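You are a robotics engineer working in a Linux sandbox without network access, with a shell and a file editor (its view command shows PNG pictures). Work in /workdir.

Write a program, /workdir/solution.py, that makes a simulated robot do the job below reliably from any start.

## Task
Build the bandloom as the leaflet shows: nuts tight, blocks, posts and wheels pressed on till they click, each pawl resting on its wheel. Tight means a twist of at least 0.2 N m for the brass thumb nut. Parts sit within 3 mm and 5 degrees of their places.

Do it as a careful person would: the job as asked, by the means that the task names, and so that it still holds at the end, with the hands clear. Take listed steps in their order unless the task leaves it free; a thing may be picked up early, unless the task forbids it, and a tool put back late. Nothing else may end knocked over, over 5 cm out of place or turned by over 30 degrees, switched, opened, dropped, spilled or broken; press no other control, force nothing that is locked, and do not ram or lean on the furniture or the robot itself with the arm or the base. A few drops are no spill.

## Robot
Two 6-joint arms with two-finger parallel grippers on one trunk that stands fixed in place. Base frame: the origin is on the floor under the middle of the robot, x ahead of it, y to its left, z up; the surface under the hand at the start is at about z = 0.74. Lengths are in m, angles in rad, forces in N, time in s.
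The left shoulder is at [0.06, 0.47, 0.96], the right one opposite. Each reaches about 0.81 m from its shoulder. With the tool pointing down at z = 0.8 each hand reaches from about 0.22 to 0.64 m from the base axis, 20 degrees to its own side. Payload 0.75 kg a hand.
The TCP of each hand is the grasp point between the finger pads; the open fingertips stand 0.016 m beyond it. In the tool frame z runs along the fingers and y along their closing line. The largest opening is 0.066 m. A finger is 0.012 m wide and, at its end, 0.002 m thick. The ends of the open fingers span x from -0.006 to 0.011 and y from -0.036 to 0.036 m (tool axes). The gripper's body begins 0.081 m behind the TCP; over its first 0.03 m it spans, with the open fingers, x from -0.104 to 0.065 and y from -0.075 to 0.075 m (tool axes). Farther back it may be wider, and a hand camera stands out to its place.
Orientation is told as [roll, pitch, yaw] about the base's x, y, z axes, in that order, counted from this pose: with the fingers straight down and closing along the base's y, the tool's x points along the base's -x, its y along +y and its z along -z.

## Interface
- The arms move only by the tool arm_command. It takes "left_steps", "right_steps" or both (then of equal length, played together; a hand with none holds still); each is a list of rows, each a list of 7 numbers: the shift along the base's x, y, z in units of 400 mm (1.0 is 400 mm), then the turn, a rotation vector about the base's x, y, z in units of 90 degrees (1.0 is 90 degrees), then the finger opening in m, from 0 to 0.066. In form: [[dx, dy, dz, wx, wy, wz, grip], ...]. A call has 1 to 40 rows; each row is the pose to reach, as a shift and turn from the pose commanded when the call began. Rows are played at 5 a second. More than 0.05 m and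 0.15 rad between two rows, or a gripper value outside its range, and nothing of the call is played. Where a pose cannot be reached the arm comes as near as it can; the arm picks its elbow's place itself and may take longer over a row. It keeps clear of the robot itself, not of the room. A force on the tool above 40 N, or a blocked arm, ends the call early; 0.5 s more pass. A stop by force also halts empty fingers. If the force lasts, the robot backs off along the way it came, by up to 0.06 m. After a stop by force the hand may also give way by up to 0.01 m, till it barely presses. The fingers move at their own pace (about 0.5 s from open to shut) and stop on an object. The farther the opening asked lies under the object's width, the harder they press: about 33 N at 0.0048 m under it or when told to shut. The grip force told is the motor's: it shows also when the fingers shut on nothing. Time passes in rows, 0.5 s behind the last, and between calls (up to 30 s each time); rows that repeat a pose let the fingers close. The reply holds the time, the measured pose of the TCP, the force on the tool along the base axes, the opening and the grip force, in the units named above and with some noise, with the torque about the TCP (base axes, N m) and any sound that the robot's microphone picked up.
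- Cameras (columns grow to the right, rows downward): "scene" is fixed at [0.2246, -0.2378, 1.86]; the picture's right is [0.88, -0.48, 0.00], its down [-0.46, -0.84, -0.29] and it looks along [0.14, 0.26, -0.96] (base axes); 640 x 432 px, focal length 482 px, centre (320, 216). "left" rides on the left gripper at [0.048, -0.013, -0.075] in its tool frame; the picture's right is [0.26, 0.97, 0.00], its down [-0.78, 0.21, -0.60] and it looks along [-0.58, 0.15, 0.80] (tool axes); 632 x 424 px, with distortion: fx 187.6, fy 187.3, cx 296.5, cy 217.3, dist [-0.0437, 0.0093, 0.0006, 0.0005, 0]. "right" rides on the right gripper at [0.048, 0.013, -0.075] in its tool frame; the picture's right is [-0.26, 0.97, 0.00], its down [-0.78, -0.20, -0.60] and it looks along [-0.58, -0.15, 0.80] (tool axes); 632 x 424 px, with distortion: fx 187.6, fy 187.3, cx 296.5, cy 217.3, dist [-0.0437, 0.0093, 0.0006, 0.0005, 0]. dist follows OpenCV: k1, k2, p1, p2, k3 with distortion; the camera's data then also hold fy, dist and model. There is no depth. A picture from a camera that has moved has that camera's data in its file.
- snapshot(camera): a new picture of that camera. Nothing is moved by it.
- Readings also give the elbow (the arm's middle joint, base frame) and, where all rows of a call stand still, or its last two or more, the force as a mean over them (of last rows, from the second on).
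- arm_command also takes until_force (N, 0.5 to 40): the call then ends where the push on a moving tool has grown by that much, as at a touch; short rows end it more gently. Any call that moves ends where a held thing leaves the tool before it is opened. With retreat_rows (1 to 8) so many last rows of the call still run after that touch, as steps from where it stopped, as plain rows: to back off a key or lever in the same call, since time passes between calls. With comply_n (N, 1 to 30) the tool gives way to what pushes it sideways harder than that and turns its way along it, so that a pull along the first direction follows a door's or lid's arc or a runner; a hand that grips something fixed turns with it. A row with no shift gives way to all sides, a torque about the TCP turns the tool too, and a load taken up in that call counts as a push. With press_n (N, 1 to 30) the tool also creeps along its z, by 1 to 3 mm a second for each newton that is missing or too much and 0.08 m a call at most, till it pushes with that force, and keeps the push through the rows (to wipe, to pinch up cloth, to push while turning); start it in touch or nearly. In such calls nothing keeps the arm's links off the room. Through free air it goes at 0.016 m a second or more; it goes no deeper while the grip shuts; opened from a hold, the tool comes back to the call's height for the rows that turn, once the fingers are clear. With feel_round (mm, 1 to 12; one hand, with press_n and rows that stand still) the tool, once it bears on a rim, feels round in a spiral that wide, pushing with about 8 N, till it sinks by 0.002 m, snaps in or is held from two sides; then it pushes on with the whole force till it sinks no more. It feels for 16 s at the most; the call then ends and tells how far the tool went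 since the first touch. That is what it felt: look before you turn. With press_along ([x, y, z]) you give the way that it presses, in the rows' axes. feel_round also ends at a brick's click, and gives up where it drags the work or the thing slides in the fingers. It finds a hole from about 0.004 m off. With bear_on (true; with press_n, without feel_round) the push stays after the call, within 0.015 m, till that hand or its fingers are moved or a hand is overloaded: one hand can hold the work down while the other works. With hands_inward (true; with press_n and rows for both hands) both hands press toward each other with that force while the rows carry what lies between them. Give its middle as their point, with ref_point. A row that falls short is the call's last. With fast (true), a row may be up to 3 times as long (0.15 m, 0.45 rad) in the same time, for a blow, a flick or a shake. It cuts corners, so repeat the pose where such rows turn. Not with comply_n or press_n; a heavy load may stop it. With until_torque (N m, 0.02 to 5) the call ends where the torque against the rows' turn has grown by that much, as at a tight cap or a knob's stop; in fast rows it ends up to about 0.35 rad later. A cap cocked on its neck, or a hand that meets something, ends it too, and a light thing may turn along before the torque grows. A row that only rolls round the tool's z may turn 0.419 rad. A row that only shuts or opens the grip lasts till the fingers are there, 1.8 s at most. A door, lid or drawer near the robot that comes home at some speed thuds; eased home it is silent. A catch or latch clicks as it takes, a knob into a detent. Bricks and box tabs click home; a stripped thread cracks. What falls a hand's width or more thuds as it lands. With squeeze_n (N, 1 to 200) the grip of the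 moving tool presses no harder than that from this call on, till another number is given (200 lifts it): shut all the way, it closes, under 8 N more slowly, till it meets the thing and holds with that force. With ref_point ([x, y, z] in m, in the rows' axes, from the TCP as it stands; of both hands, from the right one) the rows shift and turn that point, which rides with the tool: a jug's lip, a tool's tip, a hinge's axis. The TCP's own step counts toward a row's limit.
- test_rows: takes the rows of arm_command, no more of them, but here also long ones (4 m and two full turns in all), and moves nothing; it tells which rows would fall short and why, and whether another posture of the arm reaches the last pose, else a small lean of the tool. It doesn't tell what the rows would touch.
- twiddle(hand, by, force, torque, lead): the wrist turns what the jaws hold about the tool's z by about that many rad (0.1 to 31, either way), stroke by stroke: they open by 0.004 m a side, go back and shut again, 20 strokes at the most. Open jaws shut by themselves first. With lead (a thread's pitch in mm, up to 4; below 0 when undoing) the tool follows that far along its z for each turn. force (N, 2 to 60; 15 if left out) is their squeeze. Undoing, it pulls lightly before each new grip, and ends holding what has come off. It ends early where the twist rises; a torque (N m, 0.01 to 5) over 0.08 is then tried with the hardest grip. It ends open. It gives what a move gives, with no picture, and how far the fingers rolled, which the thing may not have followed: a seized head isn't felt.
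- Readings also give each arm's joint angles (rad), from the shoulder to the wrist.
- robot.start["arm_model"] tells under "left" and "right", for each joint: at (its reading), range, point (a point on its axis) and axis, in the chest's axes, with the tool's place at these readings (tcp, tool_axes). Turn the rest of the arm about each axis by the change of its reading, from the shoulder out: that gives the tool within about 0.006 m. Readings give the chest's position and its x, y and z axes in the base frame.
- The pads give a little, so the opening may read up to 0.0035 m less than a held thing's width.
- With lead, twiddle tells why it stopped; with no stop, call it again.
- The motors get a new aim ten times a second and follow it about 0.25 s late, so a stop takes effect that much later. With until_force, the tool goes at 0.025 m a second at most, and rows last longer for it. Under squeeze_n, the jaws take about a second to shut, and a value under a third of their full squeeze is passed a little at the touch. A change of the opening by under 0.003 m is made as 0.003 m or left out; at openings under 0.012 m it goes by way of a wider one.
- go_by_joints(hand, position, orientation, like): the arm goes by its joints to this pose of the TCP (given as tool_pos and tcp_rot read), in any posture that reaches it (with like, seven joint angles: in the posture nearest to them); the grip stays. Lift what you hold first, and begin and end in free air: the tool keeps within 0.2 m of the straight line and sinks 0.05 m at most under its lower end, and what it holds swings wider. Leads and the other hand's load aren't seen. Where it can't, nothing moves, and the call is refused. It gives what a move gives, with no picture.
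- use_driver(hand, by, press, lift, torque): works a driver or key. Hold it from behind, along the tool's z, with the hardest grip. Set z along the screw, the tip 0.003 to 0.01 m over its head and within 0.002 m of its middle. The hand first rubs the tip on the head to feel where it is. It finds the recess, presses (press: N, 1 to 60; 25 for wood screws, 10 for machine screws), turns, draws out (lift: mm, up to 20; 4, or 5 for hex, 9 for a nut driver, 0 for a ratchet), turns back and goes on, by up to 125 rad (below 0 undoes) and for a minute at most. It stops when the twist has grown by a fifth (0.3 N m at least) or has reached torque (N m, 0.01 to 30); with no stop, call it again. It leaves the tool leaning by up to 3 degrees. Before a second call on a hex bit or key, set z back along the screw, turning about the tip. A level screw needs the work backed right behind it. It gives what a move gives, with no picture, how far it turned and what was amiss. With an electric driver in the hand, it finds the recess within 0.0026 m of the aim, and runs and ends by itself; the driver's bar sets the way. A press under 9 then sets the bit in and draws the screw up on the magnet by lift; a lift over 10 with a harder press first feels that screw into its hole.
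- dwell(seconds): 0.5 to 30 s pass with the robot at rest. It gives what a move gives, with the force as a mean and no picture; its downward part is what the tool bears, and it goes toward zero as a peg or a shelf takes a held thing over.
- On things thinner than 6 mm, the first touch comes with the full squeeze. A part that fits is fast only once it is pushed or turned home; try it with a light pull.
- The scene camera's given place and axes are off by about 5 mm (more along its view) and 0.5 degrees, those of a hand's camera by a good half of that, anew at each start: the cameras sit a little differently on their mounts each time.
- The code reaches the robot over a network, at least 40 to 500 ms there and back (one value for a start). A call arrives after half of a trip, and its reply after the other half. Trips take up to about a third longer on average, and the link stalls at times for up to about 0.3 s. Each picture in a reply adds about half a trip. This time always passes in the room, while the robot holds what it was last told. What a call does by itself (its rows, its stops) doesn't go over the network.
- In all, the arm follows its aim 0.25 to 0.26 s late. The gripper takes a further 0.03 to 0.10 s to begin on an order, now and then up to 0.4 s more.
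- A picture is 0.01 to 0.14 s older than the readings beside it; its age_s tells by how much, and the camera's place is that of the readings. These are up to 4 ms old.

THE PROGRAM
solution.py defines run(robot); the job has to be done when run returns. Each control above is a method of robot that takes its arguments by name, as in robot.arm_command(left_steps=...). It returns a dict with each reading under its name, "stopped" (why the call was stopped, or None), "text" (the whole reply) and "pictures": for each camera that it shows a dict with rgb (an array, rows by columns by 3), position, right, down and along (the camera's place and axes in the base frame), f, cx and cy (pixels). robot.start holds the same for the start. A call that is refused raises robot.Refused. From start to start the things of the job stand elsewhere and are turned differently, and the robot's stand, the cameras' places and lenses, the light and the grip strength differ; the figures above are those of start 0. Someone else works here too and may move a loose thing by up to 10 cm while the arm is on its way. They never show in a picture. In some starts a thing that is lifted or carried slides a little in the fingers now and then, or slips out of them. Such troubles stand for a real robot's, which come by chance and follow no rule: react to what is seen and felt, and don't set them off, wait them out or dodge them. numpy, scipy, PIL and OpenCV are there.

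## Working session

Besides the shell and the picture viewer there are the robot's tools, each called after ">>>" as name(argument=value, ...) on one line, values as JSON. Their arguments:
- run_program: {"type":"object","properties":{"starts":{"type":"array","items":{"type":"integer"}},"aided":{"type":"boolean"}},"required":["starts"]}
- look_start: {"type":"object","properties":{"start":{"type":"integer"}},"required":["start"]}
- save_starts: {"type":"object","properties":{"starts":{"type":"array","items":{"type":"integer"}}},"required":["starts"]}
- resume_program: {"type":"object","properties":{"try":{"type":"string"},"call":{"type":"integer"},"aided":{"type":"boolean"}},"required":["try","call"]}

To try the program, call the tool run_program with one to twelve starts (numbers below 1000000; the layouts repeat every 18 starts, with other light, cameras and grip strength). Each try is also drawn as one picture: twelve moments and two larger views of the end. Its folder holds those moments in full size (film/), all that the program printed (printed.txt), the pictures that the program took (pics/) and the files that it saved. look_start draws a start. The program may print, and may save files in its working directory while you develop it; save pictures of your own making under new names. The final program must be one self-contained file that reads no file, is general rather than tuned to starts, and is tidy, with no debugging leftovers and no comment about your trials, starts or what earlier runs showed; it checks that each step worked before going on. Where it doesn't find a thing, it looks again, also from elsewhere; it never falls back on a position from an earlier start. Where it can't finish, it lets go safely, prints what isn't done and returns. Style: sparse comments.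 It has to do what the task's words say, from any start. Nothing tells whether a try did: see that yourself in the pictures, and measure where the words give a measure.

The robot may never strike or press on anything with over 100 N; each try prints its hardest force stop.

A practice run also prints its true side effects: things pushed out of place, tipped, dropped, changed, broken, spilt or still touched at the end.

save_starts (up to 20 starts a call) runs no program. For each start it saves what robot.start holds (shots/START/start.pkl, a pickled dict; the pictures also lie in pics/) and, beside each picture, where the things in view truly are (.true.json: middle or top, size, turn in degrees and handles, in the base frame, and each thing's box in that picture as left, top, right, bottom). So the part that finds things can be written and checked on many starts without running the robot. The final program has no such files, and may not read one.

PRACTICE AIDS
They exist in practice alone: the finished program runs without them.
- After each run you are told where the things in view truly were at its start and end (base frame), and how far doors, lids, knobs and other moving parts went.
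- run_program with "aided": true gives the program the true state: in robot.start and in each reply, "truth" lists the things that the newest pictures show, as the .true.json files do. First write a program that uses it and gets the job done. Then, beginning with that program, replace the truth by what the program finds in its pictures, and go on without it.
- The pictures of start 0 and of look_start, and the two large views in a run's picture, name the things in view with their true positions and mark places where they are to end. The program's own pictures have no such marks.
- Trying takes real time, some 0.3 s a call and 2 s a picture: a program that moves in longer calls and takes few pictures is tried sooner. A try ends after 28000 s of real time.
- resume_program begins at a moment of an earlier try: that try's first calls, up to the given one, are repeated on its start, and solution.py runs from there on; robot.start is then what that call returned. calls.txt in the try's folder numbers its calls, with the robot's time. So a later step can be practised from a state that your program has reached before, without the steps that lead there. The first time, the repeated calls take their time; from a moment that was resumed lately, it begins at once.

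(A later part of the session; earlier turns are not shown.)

>>> run_program(starts=[0,2,3,4,5,6,7,8,9])

```text
start 0: the program ran to its end; ended at 143 s after 54 calls; force stops 0; side effects: none; picture: runs/016_start0/film.png
truly, at the start (base frame, m): band loom base middle [0.53, 0.092, 0.779], turned -90.0 degrees; eared loom side middle [0.431, 0.501, 0.793], turned 174.0 degrees; plain loom side middle [0.495, 0.367, 0.786], turned 180.0 degrees; notched brace middle [0.559, -0.226, 0.76], turned 0.0 degrees; round warp beam middle [0.558, -0.109, 0.771], turned -90.0 degrees; notched brace middle [0.593, -0.264, 0.76], turned -4.0 degrees; round warp beam middle [0.558, -0.171, 0.771], turned -90.0 degrees; orange pawl middle [0.357, -0.269, 0.755], turned 180.0 degrees; orange pawl middle [0.394, -0.363, 0.752], turned -107.0 degrees; white rigid heddle middle [0.555, 0.289, 0.794], turned -90.0 degrees; yellow weft bobbin middle [0.444, -0.389, 0.755], turned 178.0 degrees; brass thumb nut middle [0.359, 0.233, 0.756], turned 171.0 degrees; brass thumb nut middle [0.311, 0.344, 0.749], turned 175.0 degrees; black ratchet wheel middle [0.313, 0.107, 0.762], turned 105.0 degrees; black ratchet wheel middle [0.334, -0.192, 0.763], turned -144.0 degrees; bearing block middle [0.38, -0.073, 0.756], turned 170.0 degrees
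truly, at the end (base frame, m): band loom base middle [0.53, 0.092, 0.779], turned -90.0 degrees; eared loom side middle [0.431, 0.501, 0.793], turned 174.0 degrees; plain loom side middle [0.495, 0.367, 0.786], turned 180.0 degrees; notched brace middle [0.559, -0.226, 0.76], turned 0.0 degrees; round warp beam middle [0.558, -0.109, 0.771], turned -90.0 degrees; notched brace middle [0.593, -0.264, 0.76], turned -4.0 degrees; round warp beam middle [0.558, -0.171, 0.771], turned -90.0 degrees; orange pawl middle [0.357, -0.269, 0.755], turned 180.0 degrees; orange pawl middle [0.394, -0.363, 0.752], turned -107.0 degrees; white rigid heddle middle [0.555, 0.289, 0.794], turned -90.0 degrees; yellow weft bobbin middle [0.444, -0.389, 0.755], turned 178.0 degrees; brass thumb nut middle [0.359, 0.233, 0.756], turned 171.0 degrees; brass thumb nut middle [0.311, 0.344, 0.749], turned 175.0 degrees; black ratchet wheel middle [0.313, 0.107, 0.762], turned 105.0 degrees; black ratchet wheel middle [0.334, -0.192, 0.763], turned -144.0 degrees; bearing block middle [0.38, -0.073, 0.756], turned 170.0 degrees

start 2: the program ran to its end; ended at 163 s after 54 calls; force stops 0; side effects: none; picture: runs/016_start2/film.png
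truly, at the start (base frame, m): band loom base middle [0.576, 0.15, 0.779], turned -90.0 degrees; eared loom side middle [0.578, 0.576, 0.793], turned -163.0 degrees; plain loom side middle [0.54, 0.425, 0.786], turned 180.0 degrees; notched brace middle [0.605, -0.168, 0.76], turned 0.0 degrees; round warp beam middle [0.604, -0.051, 0.771], turned -90.0 degrees; notched brace middle [0.605, -0.214, 0.76], turned 0.0 degrees; round warp beam middle [0.604, -0.113, 0.771], turned -90.0 degrees; orange pawl middle [0.403, -0.212, 0.755], turned -180.0 degrees; orange pawl middle [0.381, -0.279, 0.755], turned 147.0 degrees; white rigid heddle middle [0.6, 0.347, 0.794], turned -90.0 degrees; yellow weft bobbin middle [0.561, -0.287, 0.776], turned 66.0 degrees; brass thumb nut middle [0.373, 0.28, 0.756], turned -4.0 degrees; brass thumb nut middle [0.355, 0.405, 0.749], turned -13.0 degrees; black ratchet wheel middle [0.381, -0.071, 0.763], turned -173.0 degrees; black ratchet wheel middle [0.48, -0.284, 0.763], turned -112.0 degrees; bearing block middle [0.366, 0.231, 0.756], turned 3.0 degrees
truly, at the end (base frame, m): band loom base middle [0.576, 0.15, 0.779], turned -90.0 degrees; eared loom side middle [0.578, 0.576, 0.793], turned -163.0 degrees; plain loom side middle [0.54, 0.425, 0.786], turned 180.0 degrees; notched brace middle [0.605, -0.168, 0.76], turned 0.0 degrees; round warp beam middle [0.604, -0.051, 0.771], turned -90.0 degrees; notched brace middle [0.605, -0.214, 0.76], turned 0.0 degrees; round warp beam middle [0.604, -0.113, 0.771], turned -90.0 degrees; orange pawl middle [0.403, -0.212, 0.755], turned -180.0 degrees; orange pawl middle [0.381, -0.279, 0.755], turned 147.0 degrees; white rigid heddle middle [0.6, 0.347, 0.794],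 turned -90.0 degrees; yellow weft bobbin middle [0.561, -0.287, 0.776], turned 66.0 degrees; brass thumb nut middle [0.373, 0.28, 0.756], turned -4.0 degrees; brass thumb nut middle [0.355, 0.405, 0.749], turned -13.0 degrees; black ratchet wheel middle [0.381, -0.071, 0.763], turned -173.0 degrees; black ratchet wheel middle [0.48, -0.284, 0.763], turned -112.0 degrees; bearing block middle [0.366, 0.231, 0.756], turned 3.0 degrees

start 3: the program ran to its end; ended at 154 s after 54 calls; force stops 0; side effects: none; picture: runs/016_start3/film.png
truly, at the start (base frame, m): band loom base middle [0.526, 0.2, 0.779], turned -90.0 degrees; eared loom side middle [0.535, 0.632, 0.793], turned 29.0 degrees; plain loom side middle [0.49, 0.475, 0.786], turned 180.0 degrees; notched brace middle [0.555, -0.118, 0.76], turned 0.0 degrees; round warp beam middle [0.554, -0.001, 0.771], turned -90.0 degrees; notched brace middle [0.554, -0.151, 0.76], turned -175.0 degrees; round warp beam middle [0.554, -0.063, 0.771], turned -90.0 degrees; orange pawl middle [0.353, -0.162, 0.755], turned -180.0 degrees; orange pawl middle [0.406, -0.255, 0.752], turned -101.0 degrees; white rigid heddle middle [0.55, 0.397, 0.794], turned -90.0 degrees; yellow weft bobbin middle [0.478, -0.216, 0.776], turned -90.0 degrees; brass thumb nut middle [0.306, 0.387, 0.75], turned -145.0 degrees; brass thumb nut middle [0.325, 0.313, 0.756], turned 100.0 degrees; black ratchet wheel middle [0.322, -0.09, 0.763], turned 69.0 degrees; black ratchet wheel middle [0.307, 0.147, 0.761], turned -121.0 degrees; bearing block middle [0.369, 0.089, 0.756], turned 0.0 degrees
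truly, at the end (base frame, m): band loom base middle [0.526, 0.2, 0.779], turned -90.0 degrees; eared loom side middle [0.535, 0.632, 0.793], turned 29.0 degrees; plain loom side middle [0.49, 0.475, 0.786], turned 180.0 degrees; notched brace middle [0.555, -0.118, 0.76], turned 0.0 degrees; round warp beam middle [0.554, -0.001, 0.771], turned -90.0 degrees; notched brace middle [0.554, -0.151, 0.76], turned -175.0 degrees; round warp beam middle [0.554, -0.063, 0.771], turned -90.0 degrees; orange pawl middle [0.353, -0.162, 0.755], turned -180.0 degrees; orange pawl middle [0.406, -0.255, 0.752], turned -101.0 degrees; white rigid heddle middle [0.55, 0.397, 0.794], turned -90.0 degrees; yellow weft bobbin middle [0.478, -0.216, 0.776], turned -90.0 degrees; brass thumb nut middle [0.306, 0.387, 0.75], turned -145.0 degrees; brass thumb nut middle [0.325, 0.313, 0.756], turned 100.0 degrees; black ratchet wheel middle [0.322, -0.09, 0.763], turned 69.0 degrees; black ratchet wheel middle [0.307, 0.147, 0.761], turned -121.0 degrees; bearing block middle [0.369, 0.089, 0.756], turned 0.0 degrees

start 4: the program ran to its end; ended at 152 s after 54 calls; force stops 0; side effects: none; picture: runs/016_start4/film.png
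truly, at the start (base frame, m): band loom base middle [0.525, 0.15, 0.779], turned -90.0 degrees; eared loom side middle [0.535, 0.577, 0.793], turned -14.0 degrees; plain loom side middle [0.49, 0.425, 0.786], turned 180.0 degrees; notched brace middle [0.555, -0.168, 0.76], turned 0.0 degrees; round warp beam middle [0.554, -0.051, 0.771], turned -90.0 degrees; notched brace middle [0.555, -0.214, 0.76], turned 0.0 degrees; round warp beam middle [0.554, -0.113, 0.771], turned -90.0 degrees; orange pawl middle [0.353, -0.212, 0.755], turned 180.0 degrees; orange pawl middle [0.302, -0.058, 0.746], turned 84.0 degrees; white rigid heddle middle [0.55, 0.347, 0.794], turned -90.0 degrees; yellow weft bobbin middle [0.462, -0.258, 0.776], turned -54.0 degrees; brass thumb nut middle [0.329, 0.152, 0.756], turned -16.0 degrees; brass thumb nut middle [0.383, 0.243, 0.756], turned 174.0 degrees; black ratchet wheel middle [0.352, -0.062, 0.763], turned -90.0 degrees; black ratchet wheel middle [0.352, -0.264, 0.763], turned -158.0 degrees; bearing block middle [0.409, -0.306, 0.751], turned 127.0 degrees
truly, at the end (base frame, m): band loom base middle [0.525, 0.15, 0.779], turned -90.0 degrees; eared loom side middle [0.535, 0.577, 0.793], turned -14.0 degrees; plain loom side middle [0.49, 0.425, 0.786], turned 180.0 degrees; notched brace middle [0.555, -0.168, 0.76], turned 0.0 degrees; round warp beam middle [0.554, -0.051, 0.771], turned -90.0 degrees; notched brace middle [0.555, -0.214, 0.76], turned 0.0 degrees; round warp beam middle [0.554, -0.113, 0.771], turned -90.0 degrees; orange pawl middle [0.353, -0.212, 0.755], turned 180.0 degrees; orange pawl middle [0.302, -0.058, 0.746], turned 84.0 degrees; white rigid heddle middle [0.55, 0.347, 0.794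], turned -90.0 degrees; yellow weft bobbin middle [0.462, -0.258, 0.776], turned -54.0 degrees; brass thumb nut middle [0.329, 0.152, 0.756], turned -16.0 degrees; brass thumb nut middle [0.383, 0.243, 0.756], turned 174.0 degrees; black ratchet wheel middle [0.352, -0.062, 0.763], turned -90.0 degrees; black ratchet wheel middle [0.352, -0.264, 0.763], turned -158.0 degrees; bearing block middle [0.409, -0.306, 0.751], turned 127.0 degrees

start 5: the program ran to its end; ended at 142 s after 53 calls; force stops 0; side effects: none; picture: runs/016_start5/film.png
truly, at the start (base frame, m): band loom base middle [0.526, 0.1, 0.779], turned -90.0 degrees; eared loom side middle [0.49, 0.489, 0.793], turned 180.0 degrees; plain loom side middle [0.49, 0.375, 0.786], turned 180.0 degrees; notched brace middle [0.555, -0.218, 0.76], turned 0.0 degrees; round warp beam middle [0.554, -0.101, 0.771], turned -90.0 degrees; notched brace middle [0.67, -0.279, 0.76], turned 5.0 degrees; round warp beam middle [0.554, -0.163, 0.771], turned -90.0 degrees; orange pawl middle [0.353, -0.262, 0.755], turned -180.0 degrees; orange pawl middle [0.428, -0.357, 0.751], turned -75.0 degrees; white rigid heddle middle [0.55, 0.297, 0.794], turned -90.0 degrees; yellow weft bobbin middle [0.348, -0.114, 0.776], turned 153.0 degrees; brass thumb nut middle [0.352, 0.129, 0.756], turned 165.0 degrees; brass thumb nut middle [0.3, 0.35, 0.747], turned -165.0 degrees; black ratchet wheel middle [0.32, 0.069, 0.763], turned -75.0 degrees; black ratchet wheel middle [0.308, -0.192, 0.761], turned 118.0 degrees; bearing block middle [0.369, -0.187, 0.756], turned 54.0 degrees
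truly, at the end (base frame, m): band loom base middle [0.526, 0.1, 0.779], turned -90.0 degrees; eared loom side middle [0.49, 0.489, 0.793], turned 180.0 degrees; plain loom side middle [0.49, 0.375, 0.786], turned 180.0 degrees; notched brace middle [0.555, -0.218, 0.76], turned 0.0 degrees; round warp beam middle [0.554, -0.101, 0.771], turned -90.0 degrees; notched brace middle [0.67, -0.279, 0.76], turned 5.0 degrees; round warp beam middle [0.554, -0.163, 0.771], turned -90.0 degrees; orange pawl middle [0.353, -0.262, 0.755], turned -180.0 degrees; orange pawl middle [0.428, -0.357, 0.751], turned -75.0 degrees; white rigid heddle middle [0.55, 0.297, 0.794], turned -90.0 degrees; yellow weft bobbin middle [0.348, -0.114, 0.776], turned 153.0 degrees; brass thumb nut middle [0.352, 0.129, 0.756], turned 165.0 degrees; brass thumb nut middle [0.3, 0.35, 0.747], turned -165.0 degrees; black ratchet wheel middle [0.32, 0.069, 0.763], turned -75.0 degrees; black ratchet wheel middle [0.308, -0.192, 0.761], turned 118.0 degrees; bearing block middle [0.369, -0.187, 0.756], turned 54.0 degrees

start 6: the program ran to its end; ended at 157 s after 54 calls; force stops 0; side effects: none; picture: runs/016_start6/film.png
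truly, at the start (base frame, m): band loom base middle [0.526, 0.198, 0.779], turned -90.0 degrees; eared loom side middle [0.427, 0.66, 0.791], turned -18.0 degrees; plain loom side middle [0.488, 0.473, 0.786], turned -180.0 degrees; notched brace middle [0.557, -0.12, 0.76], turned 0.0 degrees; round warp beam middle [0.556, -0.003, 0.771], turned -90.0 degrees; notched brace middle [0.558, -0.166, 0.76], turned 0.0 degrees; round warp beam middle [0.556, -0.065, 0.771], turned -90.0 degrees; orange pawl middle [0.356, -0.165, 0.755], turned -180.0 degrees; orange pawl middle [0.31, -0.081, 0.753], turned -132.0 degrees; white rigid heddle middle [0.549, 0.395, 0.794], turned -90.0 degrees; yellow weft bobbin middle [0.398, -0.092, 0.776], turned 123.0 degrees; brass thumb nut middle [0.344, 0.394, 0.756], turned -90.0 degrees; brass thumb nut middle [0.401, 0.394, 0.756], turned -90.0 degrees; black ratchet wheel middle [0.342, 0.263, 0.763], turned -113.0 degrees; black ratchet wheel middle [0.341, 0.069, 0.763], turned -7.0 degrees; bearing block middle [0.35, -0.028, 0.756], turned 26.0 degrees
truly, at the end (base frame, m): band loom base middle [0.526, 0.198, 0.779], turned -90.0 degrees; eared loom side middle [0.427, 0.66, 0.791], turned -18.0 degrees; plain loom side middle [0.488, 0.473, 0.786], turned -180.0 degrees; notched brace middle [0.557, -0.12, 0.76], turned 0.0 degrees; round warp beam middle [0.556, -0.003, 0.771], turned -90.0 degrees; notched brace middle [0.558, -0.166, 0.76], turned 0.0 degrees; round warp beam middle [0.556, -0.065, 0.771], turned -90.0 degrees; orange pawl middle [0.356, -0.165, 0.755], turned -180.0 degrees; orange pawl middle [0.31, -0.081, 0.753], turned -132.0 degrees; white rigid heddle middle [0.549, 0.395, 0.794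], turned -90.0 degrees; yellow weft bobbin middle [0.398, -0.092, 0.776], turned 123.0 degrees; brass thumb nut middle [0.344, 0.394, 0.756], turned -90.0 degrees; brass thumb nut middle [0.401, 0.394, 0.756], turned -90.0 degrees; black ratchet wheel middle [0.342, 0.263, 0.763], turned -113.0 degrees; black ratchet wheel middle [0.341, 0.069, 0.763], turned -7.0 degrees; bearing block middle [0.35, -0.028, 0.756], turned 26.0 degrees

start 7: the program ran to its end; ended at 143 s after 55 calls; force stops 0; side effects: none; picture: runs/016_start7/film.png
truly, at the start (base frame, m): band loom base middle [0.525, 0.2, 0.779], turned -90.0 degrees; eared loom side middle [0.538, 0.64, 0.793], turned 16.0 degrees; plain loom side middle [0.49, 0.475, 0.786], turned -180.0 degrees; notched brace middle [0.555, -0.118, 0.76], turned 0.0 degrees; round warp beam middle [0.554, -0.001, 0.771], turned -90.0 degrees; notched brace middle [0.555, -0.164, 0.76], turned 0.0 degrees; round warp beam middle [0.554, -0.063, 0.771], turned -90.0 degrees; orange pawl middle [0.353, -0.162, 0.755], turned -180.0 degrees; orange pawl middle [0.306, -0.231, 0.746], turned -72.0 degrees; white rigid heddle middle [0.55, 0.397, 0.794], turned -90.0 degrees; yellow weft bobbin middle [0.404, -0.272, 0.755], turned -166.0 degrees; brass thumb nut middle [0.344, 0.273, 0.756], turned -89.0 degrees; brass thumb nut middle [0.348, 0.347, 0.756], turned 42.0 degrees; black ratchet wheel middle [0.365, 0.032, 0.763], turned -143.0 degrees; black ratchet wheel middle [0.35, 0.173, 0.763], turned 53.0 degrees; bearing block middle [0.358, -0.075, 0.756], turned 27.0 degrees
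truly, at the end (base frame, m): band loom base middle [0.525, 0.2, 0.779], turned -90.0 degrees; eared loom side middle [0.538, 0.64, 0.793], turned 16.0 degrees; plain loom side middle [0.49, 0.475, 0.786], turned -180.0 degrees; notched brace middle [0.555, -0.118, 0.76], turned 0.0 degrees; round warp beam middle [0.554, -0.001, 0.771], turned -90.0 degrees; notched brace middle [0.555, -0.164, 0.76], turned 0.0 degrees; round warp beam middle [0.554, -0.063, 0.771], turned -90.0 degrees; orange pawl middle [0.353, -0.162, 0.755], turned -180.0 degrees; orange pawl middle [0.306, -0.231, 0.746], turned -72.0 degrees; white rigid heddle middle [0.55, 0.397, 0.794], turned -90.0 degrees; yellow weft bobbin middle [0.404, -0.272, 0.755], turned -166.0 degrees; brass thumb nut middle [0.344, 0.273, 0.756], turned -89.0 degrees; brass thumb nut middle [0.348, 0.347, 0.756], turned 42.0 degrees; black ratchet wheel middle [0.365, 0.032, 0.763], turned -143.0 degrees; black ratchet wheel middle [0.35, 0.173, 0.763], turned 53.0 degrees; bearing block middle [0.358, -0.075, 0.756], turned 27.0 degrees

start 8: the program ran to its end; ended at 155 s after 55 calls; force stops 0; side effects: none; picture: runs/016_start8/film.png
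truly, at the start (base frame, m): band loom base middle [0.525, 0.2, 0.779], turned -90.0 degrees; eared loom side middle [0.433, 0.667, 0.792], turned -48.0 degrees; plain loom side middle [0.49, 0.475, 0.786], turned -180.0 degrees; notched brace middle [0.555, -0.118, 0.76], turned 0.0 degrees; round warp beam middle [0.554, -0.001, 0.771], turned -90.0 degrees; notched brace middle [0.555, -0.164, 0.76], turned 0.0 degrees; round warp beam middle [0.554, -0.063, 0.771], turned -90.0 degrees; orange pawl middle [0.353, -0.162, 0.755], turned -180.0 degrees; orange pawl middle [0.419, -0.234, 0.755], turned 14.0 degrees; white rigid heddle middle [0.55, 0.397, 0.794], turned -90.0 degrees; yellow weft bobbin middle [0.478, -0.216, 0.776], turned -90.0 degrees; brass thumb nut middle [0.333, 0.262, 0.756], turned -147.0 degrees; brass thumb nut middle [0.305, 0.2, 0.749], turned -46.0 degrees; black ratchet wheel middle [0.308, 0.009, 0.761], turned 40.0 degrees; black ratchet wheel middle [0.303, -0.107, 0.76], turned 97.0 degrees; bearing block middle [0.343, -0.202, 0.756], turned 102.0 degrees
truly, at the end (base frame, m): band loom base middle [0.525, 0.2, 0.779], turned -90.0 degrees; eared loom side middle [0.433, 0.667, 0.792], turned -48.0 degrees; plain loom side middle [0.49, 0.475, 0.786], turned -180.0 degrees; notched brace middle [0.555, -0.118, 0.76], turned 0.0 degrees; round warp beam middle [0.554, -0.001, 0.771], turned -90.0 degrees; notched brace middle [0.555, -0.164, 0.76], turned 0.0 degrees; round warp beam middle [0.554, -0.063, 0.771], turned -90.0 degrees; orange pawl middle [0.353, -0.162, 0.755], turned -180.0 degrees; orange pawl middle [0.419, -0.234, 0.755], turned 14.0 degrees; white rigid heddle middle [0.55, 0.397, 0.794], turned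 -90.0 degrees; yellow weft bobbin middle [0.478, -0.216, 0.776], turned -90.0 degrees; brass thumb nut middle [0.333, 0.262, 0.756], turned -147.0 degrees; brass thumb nut middle [0.305, 0.2, 0.749], turned -46.0 degrees; black ratchet wheel middle [0.308, 0.009, 0.761], turned 40.0 degrees; black ratchet wheel middle [0.303, -0.107, 0.76], turned 97.0 degrees; bearing block middle [0.343, -0.202, 0.756], turned 102.0 degrees

start 9: the program ran to its end; ended at 142 s after 52 calls; force stops 0; side effects: none; picture: runs/016_start9/film.png
truly, at the start (base frame, m): band loom base middle [0.5, 0.103, 0.779], turned 3.0 degrees; eared loom side middle [0.441, 0.602, 0.792], turned -158.0 degrees; plain loom side middle [0.49, 0.425, 0.786], turned 180.0 degrees; notched brace middle [0.555, -0.168, 0.76], turned 0.0 degrees; round warp beam middle [0.554, -0.051, 0.771], turned -90.0 degrees; notched brace middle [0.555, -0.214, 0.76], turned 0.0 degrees; round warp beam middle [0.554, -0.113, 0.771], turned -90.0 degrees; orange pawl middle [0.353, -0.212, 0.755], turned -180.0 degrees; orange pawl middle [0.371, -0.278, 0.755], turned 125.0 degrees; white rigid heddle middle [0.55, 0.347, 0.794], turned -90.0 degrees; yellow weft bobbin middle [0.464, -0.309, 0.767], turned -117.0 degrees; brass thumb nut middle [0.329, 0.276, 0.756], turned 153.0 degrees; brass thumb nut middle [0.443, 0.289, 0.756], turned 79.0 degrees; black ratchet wheel middle [0.352, -0.062, 0.763], turned -90.0 degrees; black ratchet wheel middle [0.327, -0.148, 0.763], turned 20.0 degrees; bearing block middle [0.418, -0.05, 0.766], turned -90.0 degrees
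truly, at the end (base frame, m): band loom base middle [0.5, 0.103, 0.779], turned 3.0 degrees; eared loom side middle [0.441, 0.602, 0.792], turned -158.0 degrees; plain loom side middle [0.49, 0.425, 0.786], turned 180.0 degrees; notched brace middle [0.555, -0.168, 0.76], turned 0.0 degrees; round warp beam middle [0.554, -0.051, 0.771], turned -90.0 degrees; notched brace middle [0.555, -0.214, 0.76], turned 0.0 degrees; round warp beam middle [0.554, -0.113, 0.771], turned -90.0 degrees; orange pawl middle [0.353, -0.212, 0.755], turned -180.0 degrees; orange pawl middle [0.371, -0.278, 0.755], turned 125.0 degrees; white rigid heddle middle [0.55, 0.347, 0.794], turned -90.0 degrees; yellow weft bobbin middle [0.464, -0.309, 0.767], turned -117.0 degrees; brass thumb nut middle [0.329, 0.276, 0.756], turned 153.0 degrees; brass thumb nut middle [0.443, 0.289, 0.756], turned 79.0 degrees; black ratchet wheel middle [0.352, -0.062, 0.763], turned -90.0 degrees; black ratchet wheel middle [0.327, -0.148, 0.763], turned 20.0 degrees; bearing block middle [0.418, -0.05, 0.766], turned -90.0 degrees
```

>>> run_program(starts=[10,11,12,13,14,15,16,17])

```text
start 10: the program ran to its end; ended at 130 s after 53 calls; force stops 0; side effects: none; picture: runs/017_start10/film.png
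truly, at the start (base frame, m): band loom base middle [0.526, 0.2, 0.779], turned -90.0 degrees; eared loom side middle [0.49, 0.589, 0.793], turned 180.0 degrees; plain loom side middle [0.49, 0.475, 0.786], turned 180.0 degrees; notched brace middle [0.555, -0.118, 0.76], turned 0.0 degrees; round warp beam middle [0.554, -0.001, 0.771], turned -90.0 degrees; notched brace middle [0.575, -0.164, 0.76], turned -171.0 degrees; round warp beam middle [0.554, -0.063, 0.771], turned -90.0 degrees; orange pawl middle [0.353, -0.162, 0.755], turned -180.0 degrees; orange pawl middle [0.634, -0.258, 0.746], turned -4.0 degrees; white rigid heddle middle [0.55, 0.397, 0.794], turned -90.0 degrees; yellow weft bobbin middle [0.478, -0.216, 0.776], turned -90.0 degrees; brass thumb nut middle [0.332, 0.316, 0.756], turned -59.0 degrees; brass thumb nut middle [0.393, 0.384, 0.756], turned 0.0 degrees; black ratchet wheel middle [0.306, -0.072, 0.761], turned -23.0 degrees; black ratchet wheel middle [0.323, 0.067, 0.763], turned -164.0 degrees; bearing block middle [0.309, 0.188, 0.753], turned 0.0 degrees
truly, at the end (base frame, m): band loom base middle [0.526, 0.2, 0.779], turned -90.0 degrees; eared loom side middle [0.49, 0.589, 0.793], turned 180.0 degrees; plain loom side middle [0.49, 0.475, 0.786], turned 180.0 degrees; notched brace middle [0.555, -0.118, 0.76], turned 0.0 degrees; round warp beam middle [0.554, -0.001, 0.771], turned -90.0 degrees; notched brace middle [0.575, -0.164, 0.76], turned -171.0 degrees; round warp beam middle [0.554, -0.063, 0.771], turned -90.0 degrees; orange pawl middle [0.353, -0.162, 0.755], turned -180.0 degrees; orange pawl middle [0.634, -0.258, 0.746], turned -4.0 degrees; white rigid heddle middle [0.55, 0.397, 0.794],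 turned -90.0 degrees; yellow weft bobbin middle [0.478, -0.216, 0.776], turned -90.0 degrees; brass thumb nut middle [0.332, 0.316, 0.756], turned -59.0 degrees; brass thumb nut middle [0.393, 0.384, 0.756], turned 0.0 degrees; black ratchet wheel middle [0.306, -0.072, 0.761], turned -23.0 degrees; black ratchet wheel middle [0.323, 0.067, 0.763], turned -164.0 degrees; bearing block middle [0.309, 0.188, 0.753], turned 0.0 degrees

start 11: the program ran to its end; ended at 145 s after 53 calls; force stops 0; side effects: none; picture: runs/017_start11/film.png
truly, at the start (base frame, m): band loom base middle [0.525, 0.1, 0.779], turned -90.0 degrees; eared loom side middle [0.466, 0.51, 0.793], turned 163.0 degrees; plain loom side middle [0.49, 0.375, 0.786], turned -180.0 degrees; notched brace middle [0.555, -0.218, 0.76], turned 0.0 degrees; round warp beam middle [0.554, -0.101, 0.771], turned -90.0 degrees; notched brace middle [0.555, -0.264, 0.76], turned 0.0 degrees; round warp beam middle [0.554, -0.163, 0.771], turned -90.0 degrees; orange pawl middle [0.353, -0.262, 0.755], turned -180.0 degrees; orange pawl middle [0.301, -0.096, 0.746], turned 110.0 degrees; white rigid heddle middle [0.55, 0.297, 0.794], turned -90.0 degrees; yellow weft bobbin middle [0.503, -0.36, 0.767], turned -66.0 degrees; brass thumb nut middle [0.319, 0.272, 0.756], turned 158.0 degrees; brass thumb nut middle [0.383, 0.256, 0.756], turned -173.0 degrees; black ratchet wheel middle [0.341, 0.104, 0.763], turned -134.0 degrees; black ratchet wheel middle [0.324, -0.204, 0.763], turned -65.0 degrees; bearing block middle [0.363, -0.095, 0.756], turned -17.0 degrees
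truly, at the end (base frame, m): band loom base middle [0.525, 0.1, 0.779], turned -90.0 degrees; eared loom side middle [0.466, 0.51, 0.793], turned 163.0 degrees; plain loom side middle [0.49, 0.375, 0.786], turned -180.0 degrees; notched brace middle [0.555, -0.218, 0.76], turned 0.0 degrees; round warp beam middle [0.554, -0.101, 0.771], turned -90.0 degrees; notched brace middle [0.555, -0.264, 0.76], turned 0.0 degrees; round warp beam middle [0.554, -0.163, 0.771], turned -90.0 degrees; orange pawl middle [0.353, -0.262, 0.755], turned -180.0 degrees; orange pawl middle [0.301, -0.096, 0.746], turned 110.0 degrees; white rigid heddle middle [0.55, 0.297, 0.794], turned -90.0 degrees; yellow weft bobbin middle [0.503, -0.36, 0.767], turned -66.0 degrees; brass thumb nut middle [0.319, 0.272, 0.756], turned 158.0 degrees; brass thumb nut middle [0.383, 0.256, 0.756], turned -173.0 degrees; black ratchet wheel middle [0.341, 0.104, 0.763], turned -134.0 degrees; black ratchet wheel middle [0.324, -0.204, 0.763], turned -65.0 degrees; bearing block middle [0.363, -0.095, 0.756], turned -17.0 degrees

start 12: the program ran to its end; ended at 148 s after 54 calls; force stops 0; side effects: none; picture: runs/017_start12/film.png
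truly, at the start (base frame, m): band loom base middle [0.527, 0.187, 0.779], turned -90.0 degrees; eared loom side middle [0.539, 0.654, 0.791], turned -25.0 degrees; plain loom side middle [0.491, 0.462, 0.786], turned -180.0 degrees; notched brace middle [0.557, -0.131, 0.76], turned 0.0 degrees; round warp beam middle [0.556, -0.014, 0.771], turned -90.0 degrees; notched brace middle [0.557, -0.177, 0.76], turned 0.0 degrees; round warp beam middle [0.556, -0.076, 0.771], turned -90.0 degrees; orange pawl middle [0.355, -0.175, 0.755], turned -180.0 degrees; orange pawl middle [0.355, -0.225, 0.755], turned -180.0 degrees; white rigid heddle middle [0.551, 0.384, 0.794], turned -90.0 degrees; yellow weft bobbin middle [0.419, -0.043, 0.776], turned 117.0 degrees; brass thumb nut middle [0.303, 0.344, 0.752], turned -82.0 degrees; brass thumb nut middle [0.343, 0.269, 0.756], turned -172.0 degrees; black ratchet wheel middle [0.337, -0.021, 0.763], turned -23.0 degrees; black ratchet wheel middle [0.31, -0.101, 0.761], turned -118.0 degrees; bearing block middle [0.332, 0.038, 0.756], turned 30.0 degrees
truly, at the end (base frame, m): band loom base middle [0.527, 0.187, 0.779], turned -90.0 degrees; eared loom side middle [0.539, 0.654, 0.791], turned -25.0 degrees; plain loom side middle [0.491, 0.462, 0.786], turned -180.0 degrees; notched brace middle [0.557, -0.131, 0.76], turned 0.0 degrees; round warp beam middle [0.556, -0.014, 0.771], turned -90.0 degrees; notched brace middle [0.557, -0.177, 0.76], turned 0.0 degrees; round warp beam middle [0.556, -0.076, 0.771], turned -90.0 degrees; orange pawl middle [0.355, -0.175, 0.755], turned -180.0 degrees; orange pawl middle [0.355, -0.225, 0.755], turned -180.0 degrees; white rigid heddle middle [0.551, 0.384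, 0.794], turned -90.0 degrees; yellow weft bobbin middle [0.419, -0.043, 0.776], turned 117.0 degrees; brass thumb nut middle [0.303, 0.344, 0.752], turned -82.0 degrees; brass thumb nut middle [0.343, 0.269, 0.756], turned -172.0 degrees; black ratchet wheel middle [0.337, -0.021, 0.763], turned -23.0 degrees; black ratchet wheel middle [0.31, -0.101, 0.761], turned -118.0 degrees; bearing block middle [0.332, 0.038, 0.756], turned 30.0 degrees

start 13: the program ran to its end; ended at 145 s after 54 calls; force stops 0; side effects: none; picture: runs/017_start13/film.png
truly, at the start (base frame, m): band loom base middle [0.526, 0.2, 0.779], turned -90.0 degrees; eared loom side middle [0.534, 0.6, 0.793], turned 177.0 degrees; plain loom side middle [0.49, 0.475, 0.786], turned 180.0 degrees; notched brace middle [0.555, -0.118, 0.76], turned 0.0 degrees; round warp beam middle [0.554, -0.001, 0.771], turned -90.0 degrees; notched brace middle [0.639, -0.16, 0.76], turned 4.0 degrees; round warp beam middle [0.554, -0.063, 0.771], turned -90.0 degrees; orange pawl middle [0.353, -0.162, 0.755], turned -180.0 degrees; orange pawl middle [0.334, -0.202, 0.755], turned -160.0 degrees; white rigid heddle middle [0.55, 0.397, 0.794], turned -90.0 degrees; yellow weft bobbin middle [0.486, -0.256, 0.767], turned 75.0 degrees; brass thumb nut middle [0.326, 0.407, 0.756], turned -26.0 degrees; brass thumb nut middle [0.356, 0.342, 0.756], turned -8.0 degrees; black ratchet wheel middle [0.364, 0.063, 0.763], turned -5.0 degrees; black ratchet wheel middle [0.349, -0.039, 0.763], turned 157.0 degrees; bearing block middle [0.32, 0.142, 0.756], turned 37.0 degrees
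truly, at the end (base frame, m): band loom base middle [0.526, 0.2, 0.779], turned -90.0 degrees; eared loom side middle [0.534, 0.6, 0.793], turned 177.0 degrees; plain loom side middle [0.49, 0.475, 0.786], turned 180.0 degrees; notched brace middle [0.555, -0.118, 0.76], turned 0.0 degrees; round warp beam middle [0.554, -0.001, 0.771], turned -90.0 degrees; notched brace middle [0.639, -0.16, 0.76], turned 4.0 degrees; round warp beam middle [0.554, -0.063, 0.771], turned -90.0 degrees; orange pawl middle [0.353, -0.162, 0.755], turned -180.0 degrees; orange pawl middle [0.334, -0.202, 0.755], turned -160.0 degrees; white rigid heddle middle [0.55, 0.397, 0.794], turned -90.0 degrees; yellow weft bobbin middle [0.486, -0.256, 0.767], turned 75.0 degrees; brass thumb nut middle [0.326, 0.407, 0.756], turned -26.0 degrees; brass thumb nut middle [0.356, 0.342, 0.756], turned -8.0 degrees; black ratchet wheel middle [0.364, 0.063, 0.763], turned -5.0 degrees; black ratchet wheel middle [0.349, -0.039, 0.763], turned 157.0 degrees; bearing block middle [0.32, 0.142, 0.756], turned 37.0 degrees

start 14: the program ran to its end; ended at 138 s after 52 calls; force stops 0; side effects: none; picture: runs/017_start14/film.png
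truly, at the start (base frame, m): band loom base middle [0.526, 0.1, 0.779], turned -90.0 degrees; eared loom side middle [0.477, 0.497, 0.793], turned 0.0 degrees; plain loom side middle [0.49, 0.375, 0.786], turned 180.0 degrees; notched brace middle [0.555, -0.218, 0.76], turned 0.0 degrees; round warp beam middle [0.554, -0.101, 0.771], turned -90.0 degrees; notched brace middle [0.555, -0.264, 0.76], turned 0.0 degrees; round warp beam middle [0.554, -0.163, 0.771], turned -90.0 degrees; orange pawl middle [0.353, -0.262, 0.755], turned -180.0 degrees; orange pawl middle [0.305, -0.328, 0.746], turned 84.0 degrees; white rigid heddle middle [0.55, 0.297, 0.794], turned -90.0 degrees; yellow weft bobbin middle [0.398, -0.359, 0.767], turned -114.0 degrees; brass thumb nut middle [0.37, 0.124, 0.756], turned 169.0 degrees; brass thumb nut middle [0.365, 0.212, 0.756], turned -154.0 degrees; black ratchet wheel middle [0.343, -0.18, 0.763], turned -29.0 degrees; black ratchet wheel middle [0.356, 0.058, 0.763], turned -50.0 degrees; bearing block middle [0.31, -0.097, 0.754], turned -90.0 degrees
truly, at the end (base frame, m): band loom base middle [0.526, 0.1, 0.779], turned -90.0 degrees; eared loom side middle [0.477, 0.497, 0.793], turned 0.0 degrees; plain loom side middle [0.49, 0.375, 0.786], turned 180.0 degrees; notched brace middle [0.555, -0.218, 0.76], turned 0.0 degrees; round warp beam middle [0.554, -0.101, 0.771], turned -90.0 degrees; notched brace middle [0.555, -0.264, 0.76], turned 0.0 degrees; round warp beam middle [0.554, -0.163, 0.771], turned -90.0 degrees; orange pawl middle [0.353, -0.262, 0.755], turned -180.0 degrees; orange pawl middle [0.305, -0.328, 0.746], turned 84.0 degrees; white rigid heddle middle [0.55, 0.297, 0.794], turned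 -90.0 degrees; yellow weft bobbin middle [0.398, -0.359, 0.767], turned -114.0 degrees; brass thumb nut middle [0.37, 0.124, 0.756], turned 169.0 degrees; brass thumb nut middle [0.365, 0.212, 0.756], turned -154.0 degrees; black ratchet wheel middle [0.343, -0.18, 0.763], turned -29.0 degrees; black ratchet wheel middle [0.356, 0.058, 0.763], turned -50.0 degrees; bearing block middle [0.31, -0.097, 0.754], turned -90.0 degrees

start 15: the program ran to its end; ended at 146 s after 54 calls; force stops 0; side effects: none; picture: runs/017_start15/film.png
truly, at the start (base frame, m): band loom base middle [0.525, 0.2, 0.779], turned -90.0 degrees; eared loom side middle [0.541, 0.593, 0.793], turned 5.0 degrees; plain loom side middle [0.49, 0.475, 0.786], turned 180.0 degrees; notched brace middle [0.555, -0.118, 0.76], turned 0.0 degrees; round warp beam middle [0.554, -0.001, 0.771], turned -90.0 degrees; notched brace middle [0.555, -0.164, 0.76], turned 0.0 degrees; round warp beam middle [0.554, -0.063, 0.771], turned -90.0 degrees; orange pawl middle [0.353, -0.162, 0.755], turned 180.0 degrees; orange pawl middle [0.343, -0.205, 0.755], turned -157.0 degrees; white rigid heddle middle [0.55, 0.397, 0.794], turned -90.0 degrees; yellow weft bobbin middle [0.478, -0.216, 0.776], turned -90.0 degrees; brass thumb nut middle [0.377, 0.306, 0.756], turned 27.0 degrees; brass thumb nut middle [0.32, 0.268, 0.756], turned 123.0 degrees; black ratchet wheel middle [0.357, 0.021, 0.763], turned -18.0 degrees; black ratchet wheel middle [0.341, 0.178, 0.763], turned 57.0 degrees; bearing block middle [0.423, -0.029, 0.756], turned -92.0 degrees
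truly, at the end (base frame, m): band loom base middle [0.525, 0.2, 0.779], turned -90.0 degrees; eared loom side middle [0.541, 0.593, 0.793], turned 5.0 degrees; plain loom side middle [0.49, 0.475, 0.786], turned 180.0 degrees; notched brace middle [0.555, -0.118, 0.76], turned 0.0 degrees; round warp beam middle [0.554, -0.001, 0.771], turned -90.0 degrees; notched brace middle [0.555, -0.164, 0.76], turned 0.0 degrees; round warp beam middle [0.554, -0.063, 0.771], turned -90.0 degrees; orange pawl middle [0.353, -0.162, 0.755], turned 180.0 degrees; orange pawl middle [0.343, -0.205, 0.755], turned -157.0 degrees; white rigid heddle middle [0.55, 0.397, 0.794], turned -90.0 degrees; yellow weft bobbin middle [0.478, -0.216, 0.776], turned -90.0 degrees; brass thumb nut middle [0.377, 0.306, 0.756], turned 27.0 degrees; brass thumb nut middle [0.32, 0.268, 0.756], turned 123.0 degrees; black ratchet wheel middle [0.357, 0.021, 0.763], turned -18.0 degrees; black ratchet wheel middle [0.341, 0.178, 0.763], turned 57.0 degrees; bearing block middle [0.423, -0.029, 0.756], turned -92.0 degrees

start 16: the program ran to its end; ended at 155 s after 52 calls; force stops 0; side effects: none; picture: runs/017_start16/film.png
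truly, at the start (base frame, m): band loom base middle [0.525, 0.2, 0.779], turned -90.0 degrees; eared loom side middle [0.537, 0.643, 0.794], turned 167.0 degrees; plain loom side middle [0.49, 0.475, 0.786], turned -180.0 degrees; notched brace middle [0.555, -0.118, 0.76], turned 0.0 degrees; round warp beam middle [0.554, -0.001, 0.771], turned -90.0 degrees; notched brace middle [0.555, -0.164, 0.76], turned 0.0 degrees; round warp beam middle [0.554, -0.063, 0.771], turned -90.0 degrees; orange pawl middle [0.353, -0.162, 0.755], turned -180.0 degrees; orange pawl middle [0.347, -0.126, 0.755], turned -10.0 degrees; white rigid heddle middle [0.55, 0.397, 0.794], turned -90.0 degrees; yellow weft bobbin middle [0.334, -0.287, 0.755], turned 169.0 degrees; brass thumb nut middle [0.379, 0.217, 0.756], turned 111.0 degrees; brass thumb nut middle [0.306, 0.252, 0.749], turned 34.0 degrees; black ratchet wheel middle [0.316, 0.114, 0.763], turned -118.0 degrees; black ratchet wheel middle [0.348, -0.044, 0.763], turned 72.0 degrees; bearing block middle [0.382, 0.3, 0.756], turned -32.0 degrees
truly, at the end (base frame, m): band loom base middle [0.525, 0.2, 0.779], turned -90.0 degrees; eared loom side middle [0.537, 0.643, 0.794], turned 167.0 degrees; plain loom side middle [0.49, 0.475, 0.786], turned -180.0 degrees; notched brace middle [0.555, -0.118, 0.76], turned 0.0 degrees; round warp beam middle [0.554, -0.001, 0.771], turned -90.0 degrees; notched brace middle [0.555, -0.164, 0.76], turned 0.0 degrees; round warp beam middle [0.554, -0.063, 0.771], turned -90.0 degrees; orange pawl middle [0.353, -0.162, 0.755], turned -180.0 degrees; orange pawl middle [0.347, -0.126, 0.755], turned -10.0 degrees; white rigid heddle middle [0.55, 0.397, 0.794],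 turned -90.0 degrees; yellow weft bobbin middle [0.334, -0.287, 0.755], turned 169.0 degrees; brass thumb nut middle [0.379, 0.217, 0.756], turned 111.0 degrees; brass thumb nut middle [0.306, 0.252, 0.749], turned 34.0 degrees; black ratchet wheel middle [0.316, 0.114, 0.763], turned -118.0 degrees; black ratchet wheel middle [0.348, -0.044, 0.763], turned 72.0 degrees; bearing block middle [0.382, 0.3, 0.756], turned -32.0 degrees

start 17: the program ran to its end; ended at 147 s after 55 calls; force stops 0; side effects: none; picture: runs/017_start17/film.png
truly, at the start (base frame, m): band loom base middle [0.486, 0.225, 0.779], turned -173.0 degrees; eared loom side middle [0.485, 0.654, 0.792], turned 17.0 degrees; plain loom side middle [0.49, 0.475, 0.786], turned -180.0 degrees; notched brace middle [0.555, -0.118, 0.76], turned 0.0 degrees; round warp beam middle [0.554, -0.001, 0.771], turned -90.0 degrees; notched brace middle [0.555, -0.164, 0.76], turned 0.0 degrees; round warp beam middle [0.554, -0.063, 0.771], turned -90.0 degrees; orange pawl middle [0.353, -0.162, 0.755], turned 180.0 degrees; orange pawl middle [0.353, -0.212, 0.755], turned -180.0 degrees; white rigid heddle middle [0.55, 0.397, 0.794], turned -90.0 degrees; yellow weft bobbin middle [0.478, -0.216, 0.776], turned -90.0 degrees; brass thumb nut middle [0.303, 0.435, 0.748], turned 138.0 degrees; brass thumb nut middle [0.4, 0.415, 0.756], turned 95.0 degrees; black ratchet wheel middle [0.352, -0.012, 0.763], turned -90.0 degrees; black ratchet wheel middle [0.305, -0.093, 0.761], turned 153.0 degrees; bearing block middle [0.393, 0.045, 0.756], turned -132.0 degrees
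truly, at the end (base frame, m): band loom base middle [0.486, 0.225, 0.779], turned -173.0 degrees; eared loom side middle [0.485, 0.654, 0.792], turned 17.0 degrees; plain loom side middle [0.49, 0.475, 0.786], turned -180.0 degrees; notched brace middle [0.555, -0.118, 0.76], turned 0.0 degrees; round warp beam middle [0.554, -0.001, 0.771], turned -90.0 degrees; notched brace middle [0.555, -0.164, 0.76], turned 0.0 degrees; round warp beam middle [0.554, -0.063, 0.771], turned -90.0 degrees; orange pawl middle [0.353, -0.162, 0.755], turned 180.0 degrees; orange pawl middle [0.353, -0.212, 0.755], turned -180.0 degrees; white rigid heddle middle [0.55, 0.397, 0.794], turned -90.0 degrees; yellow weft bobbin middle [0.478, -0.216, 0.776], turned -90.0 degrees; brass thumb nut middle [0.303, 0.435, 0.748], turned 138.0 degrees; brass thumb nut middle [0.4, 0.415, 0.756], turned 95.0 degrees; black ratchet wheel middle [0.352, -0.012, 0.763], turned -90.0 degrees; black ratchet wheel middle [0.305, -0.093, 0.761], turned 153.0 degrees; bearing block middle [0.393, 0.045, 0.756], turned -132.0 degrees
```

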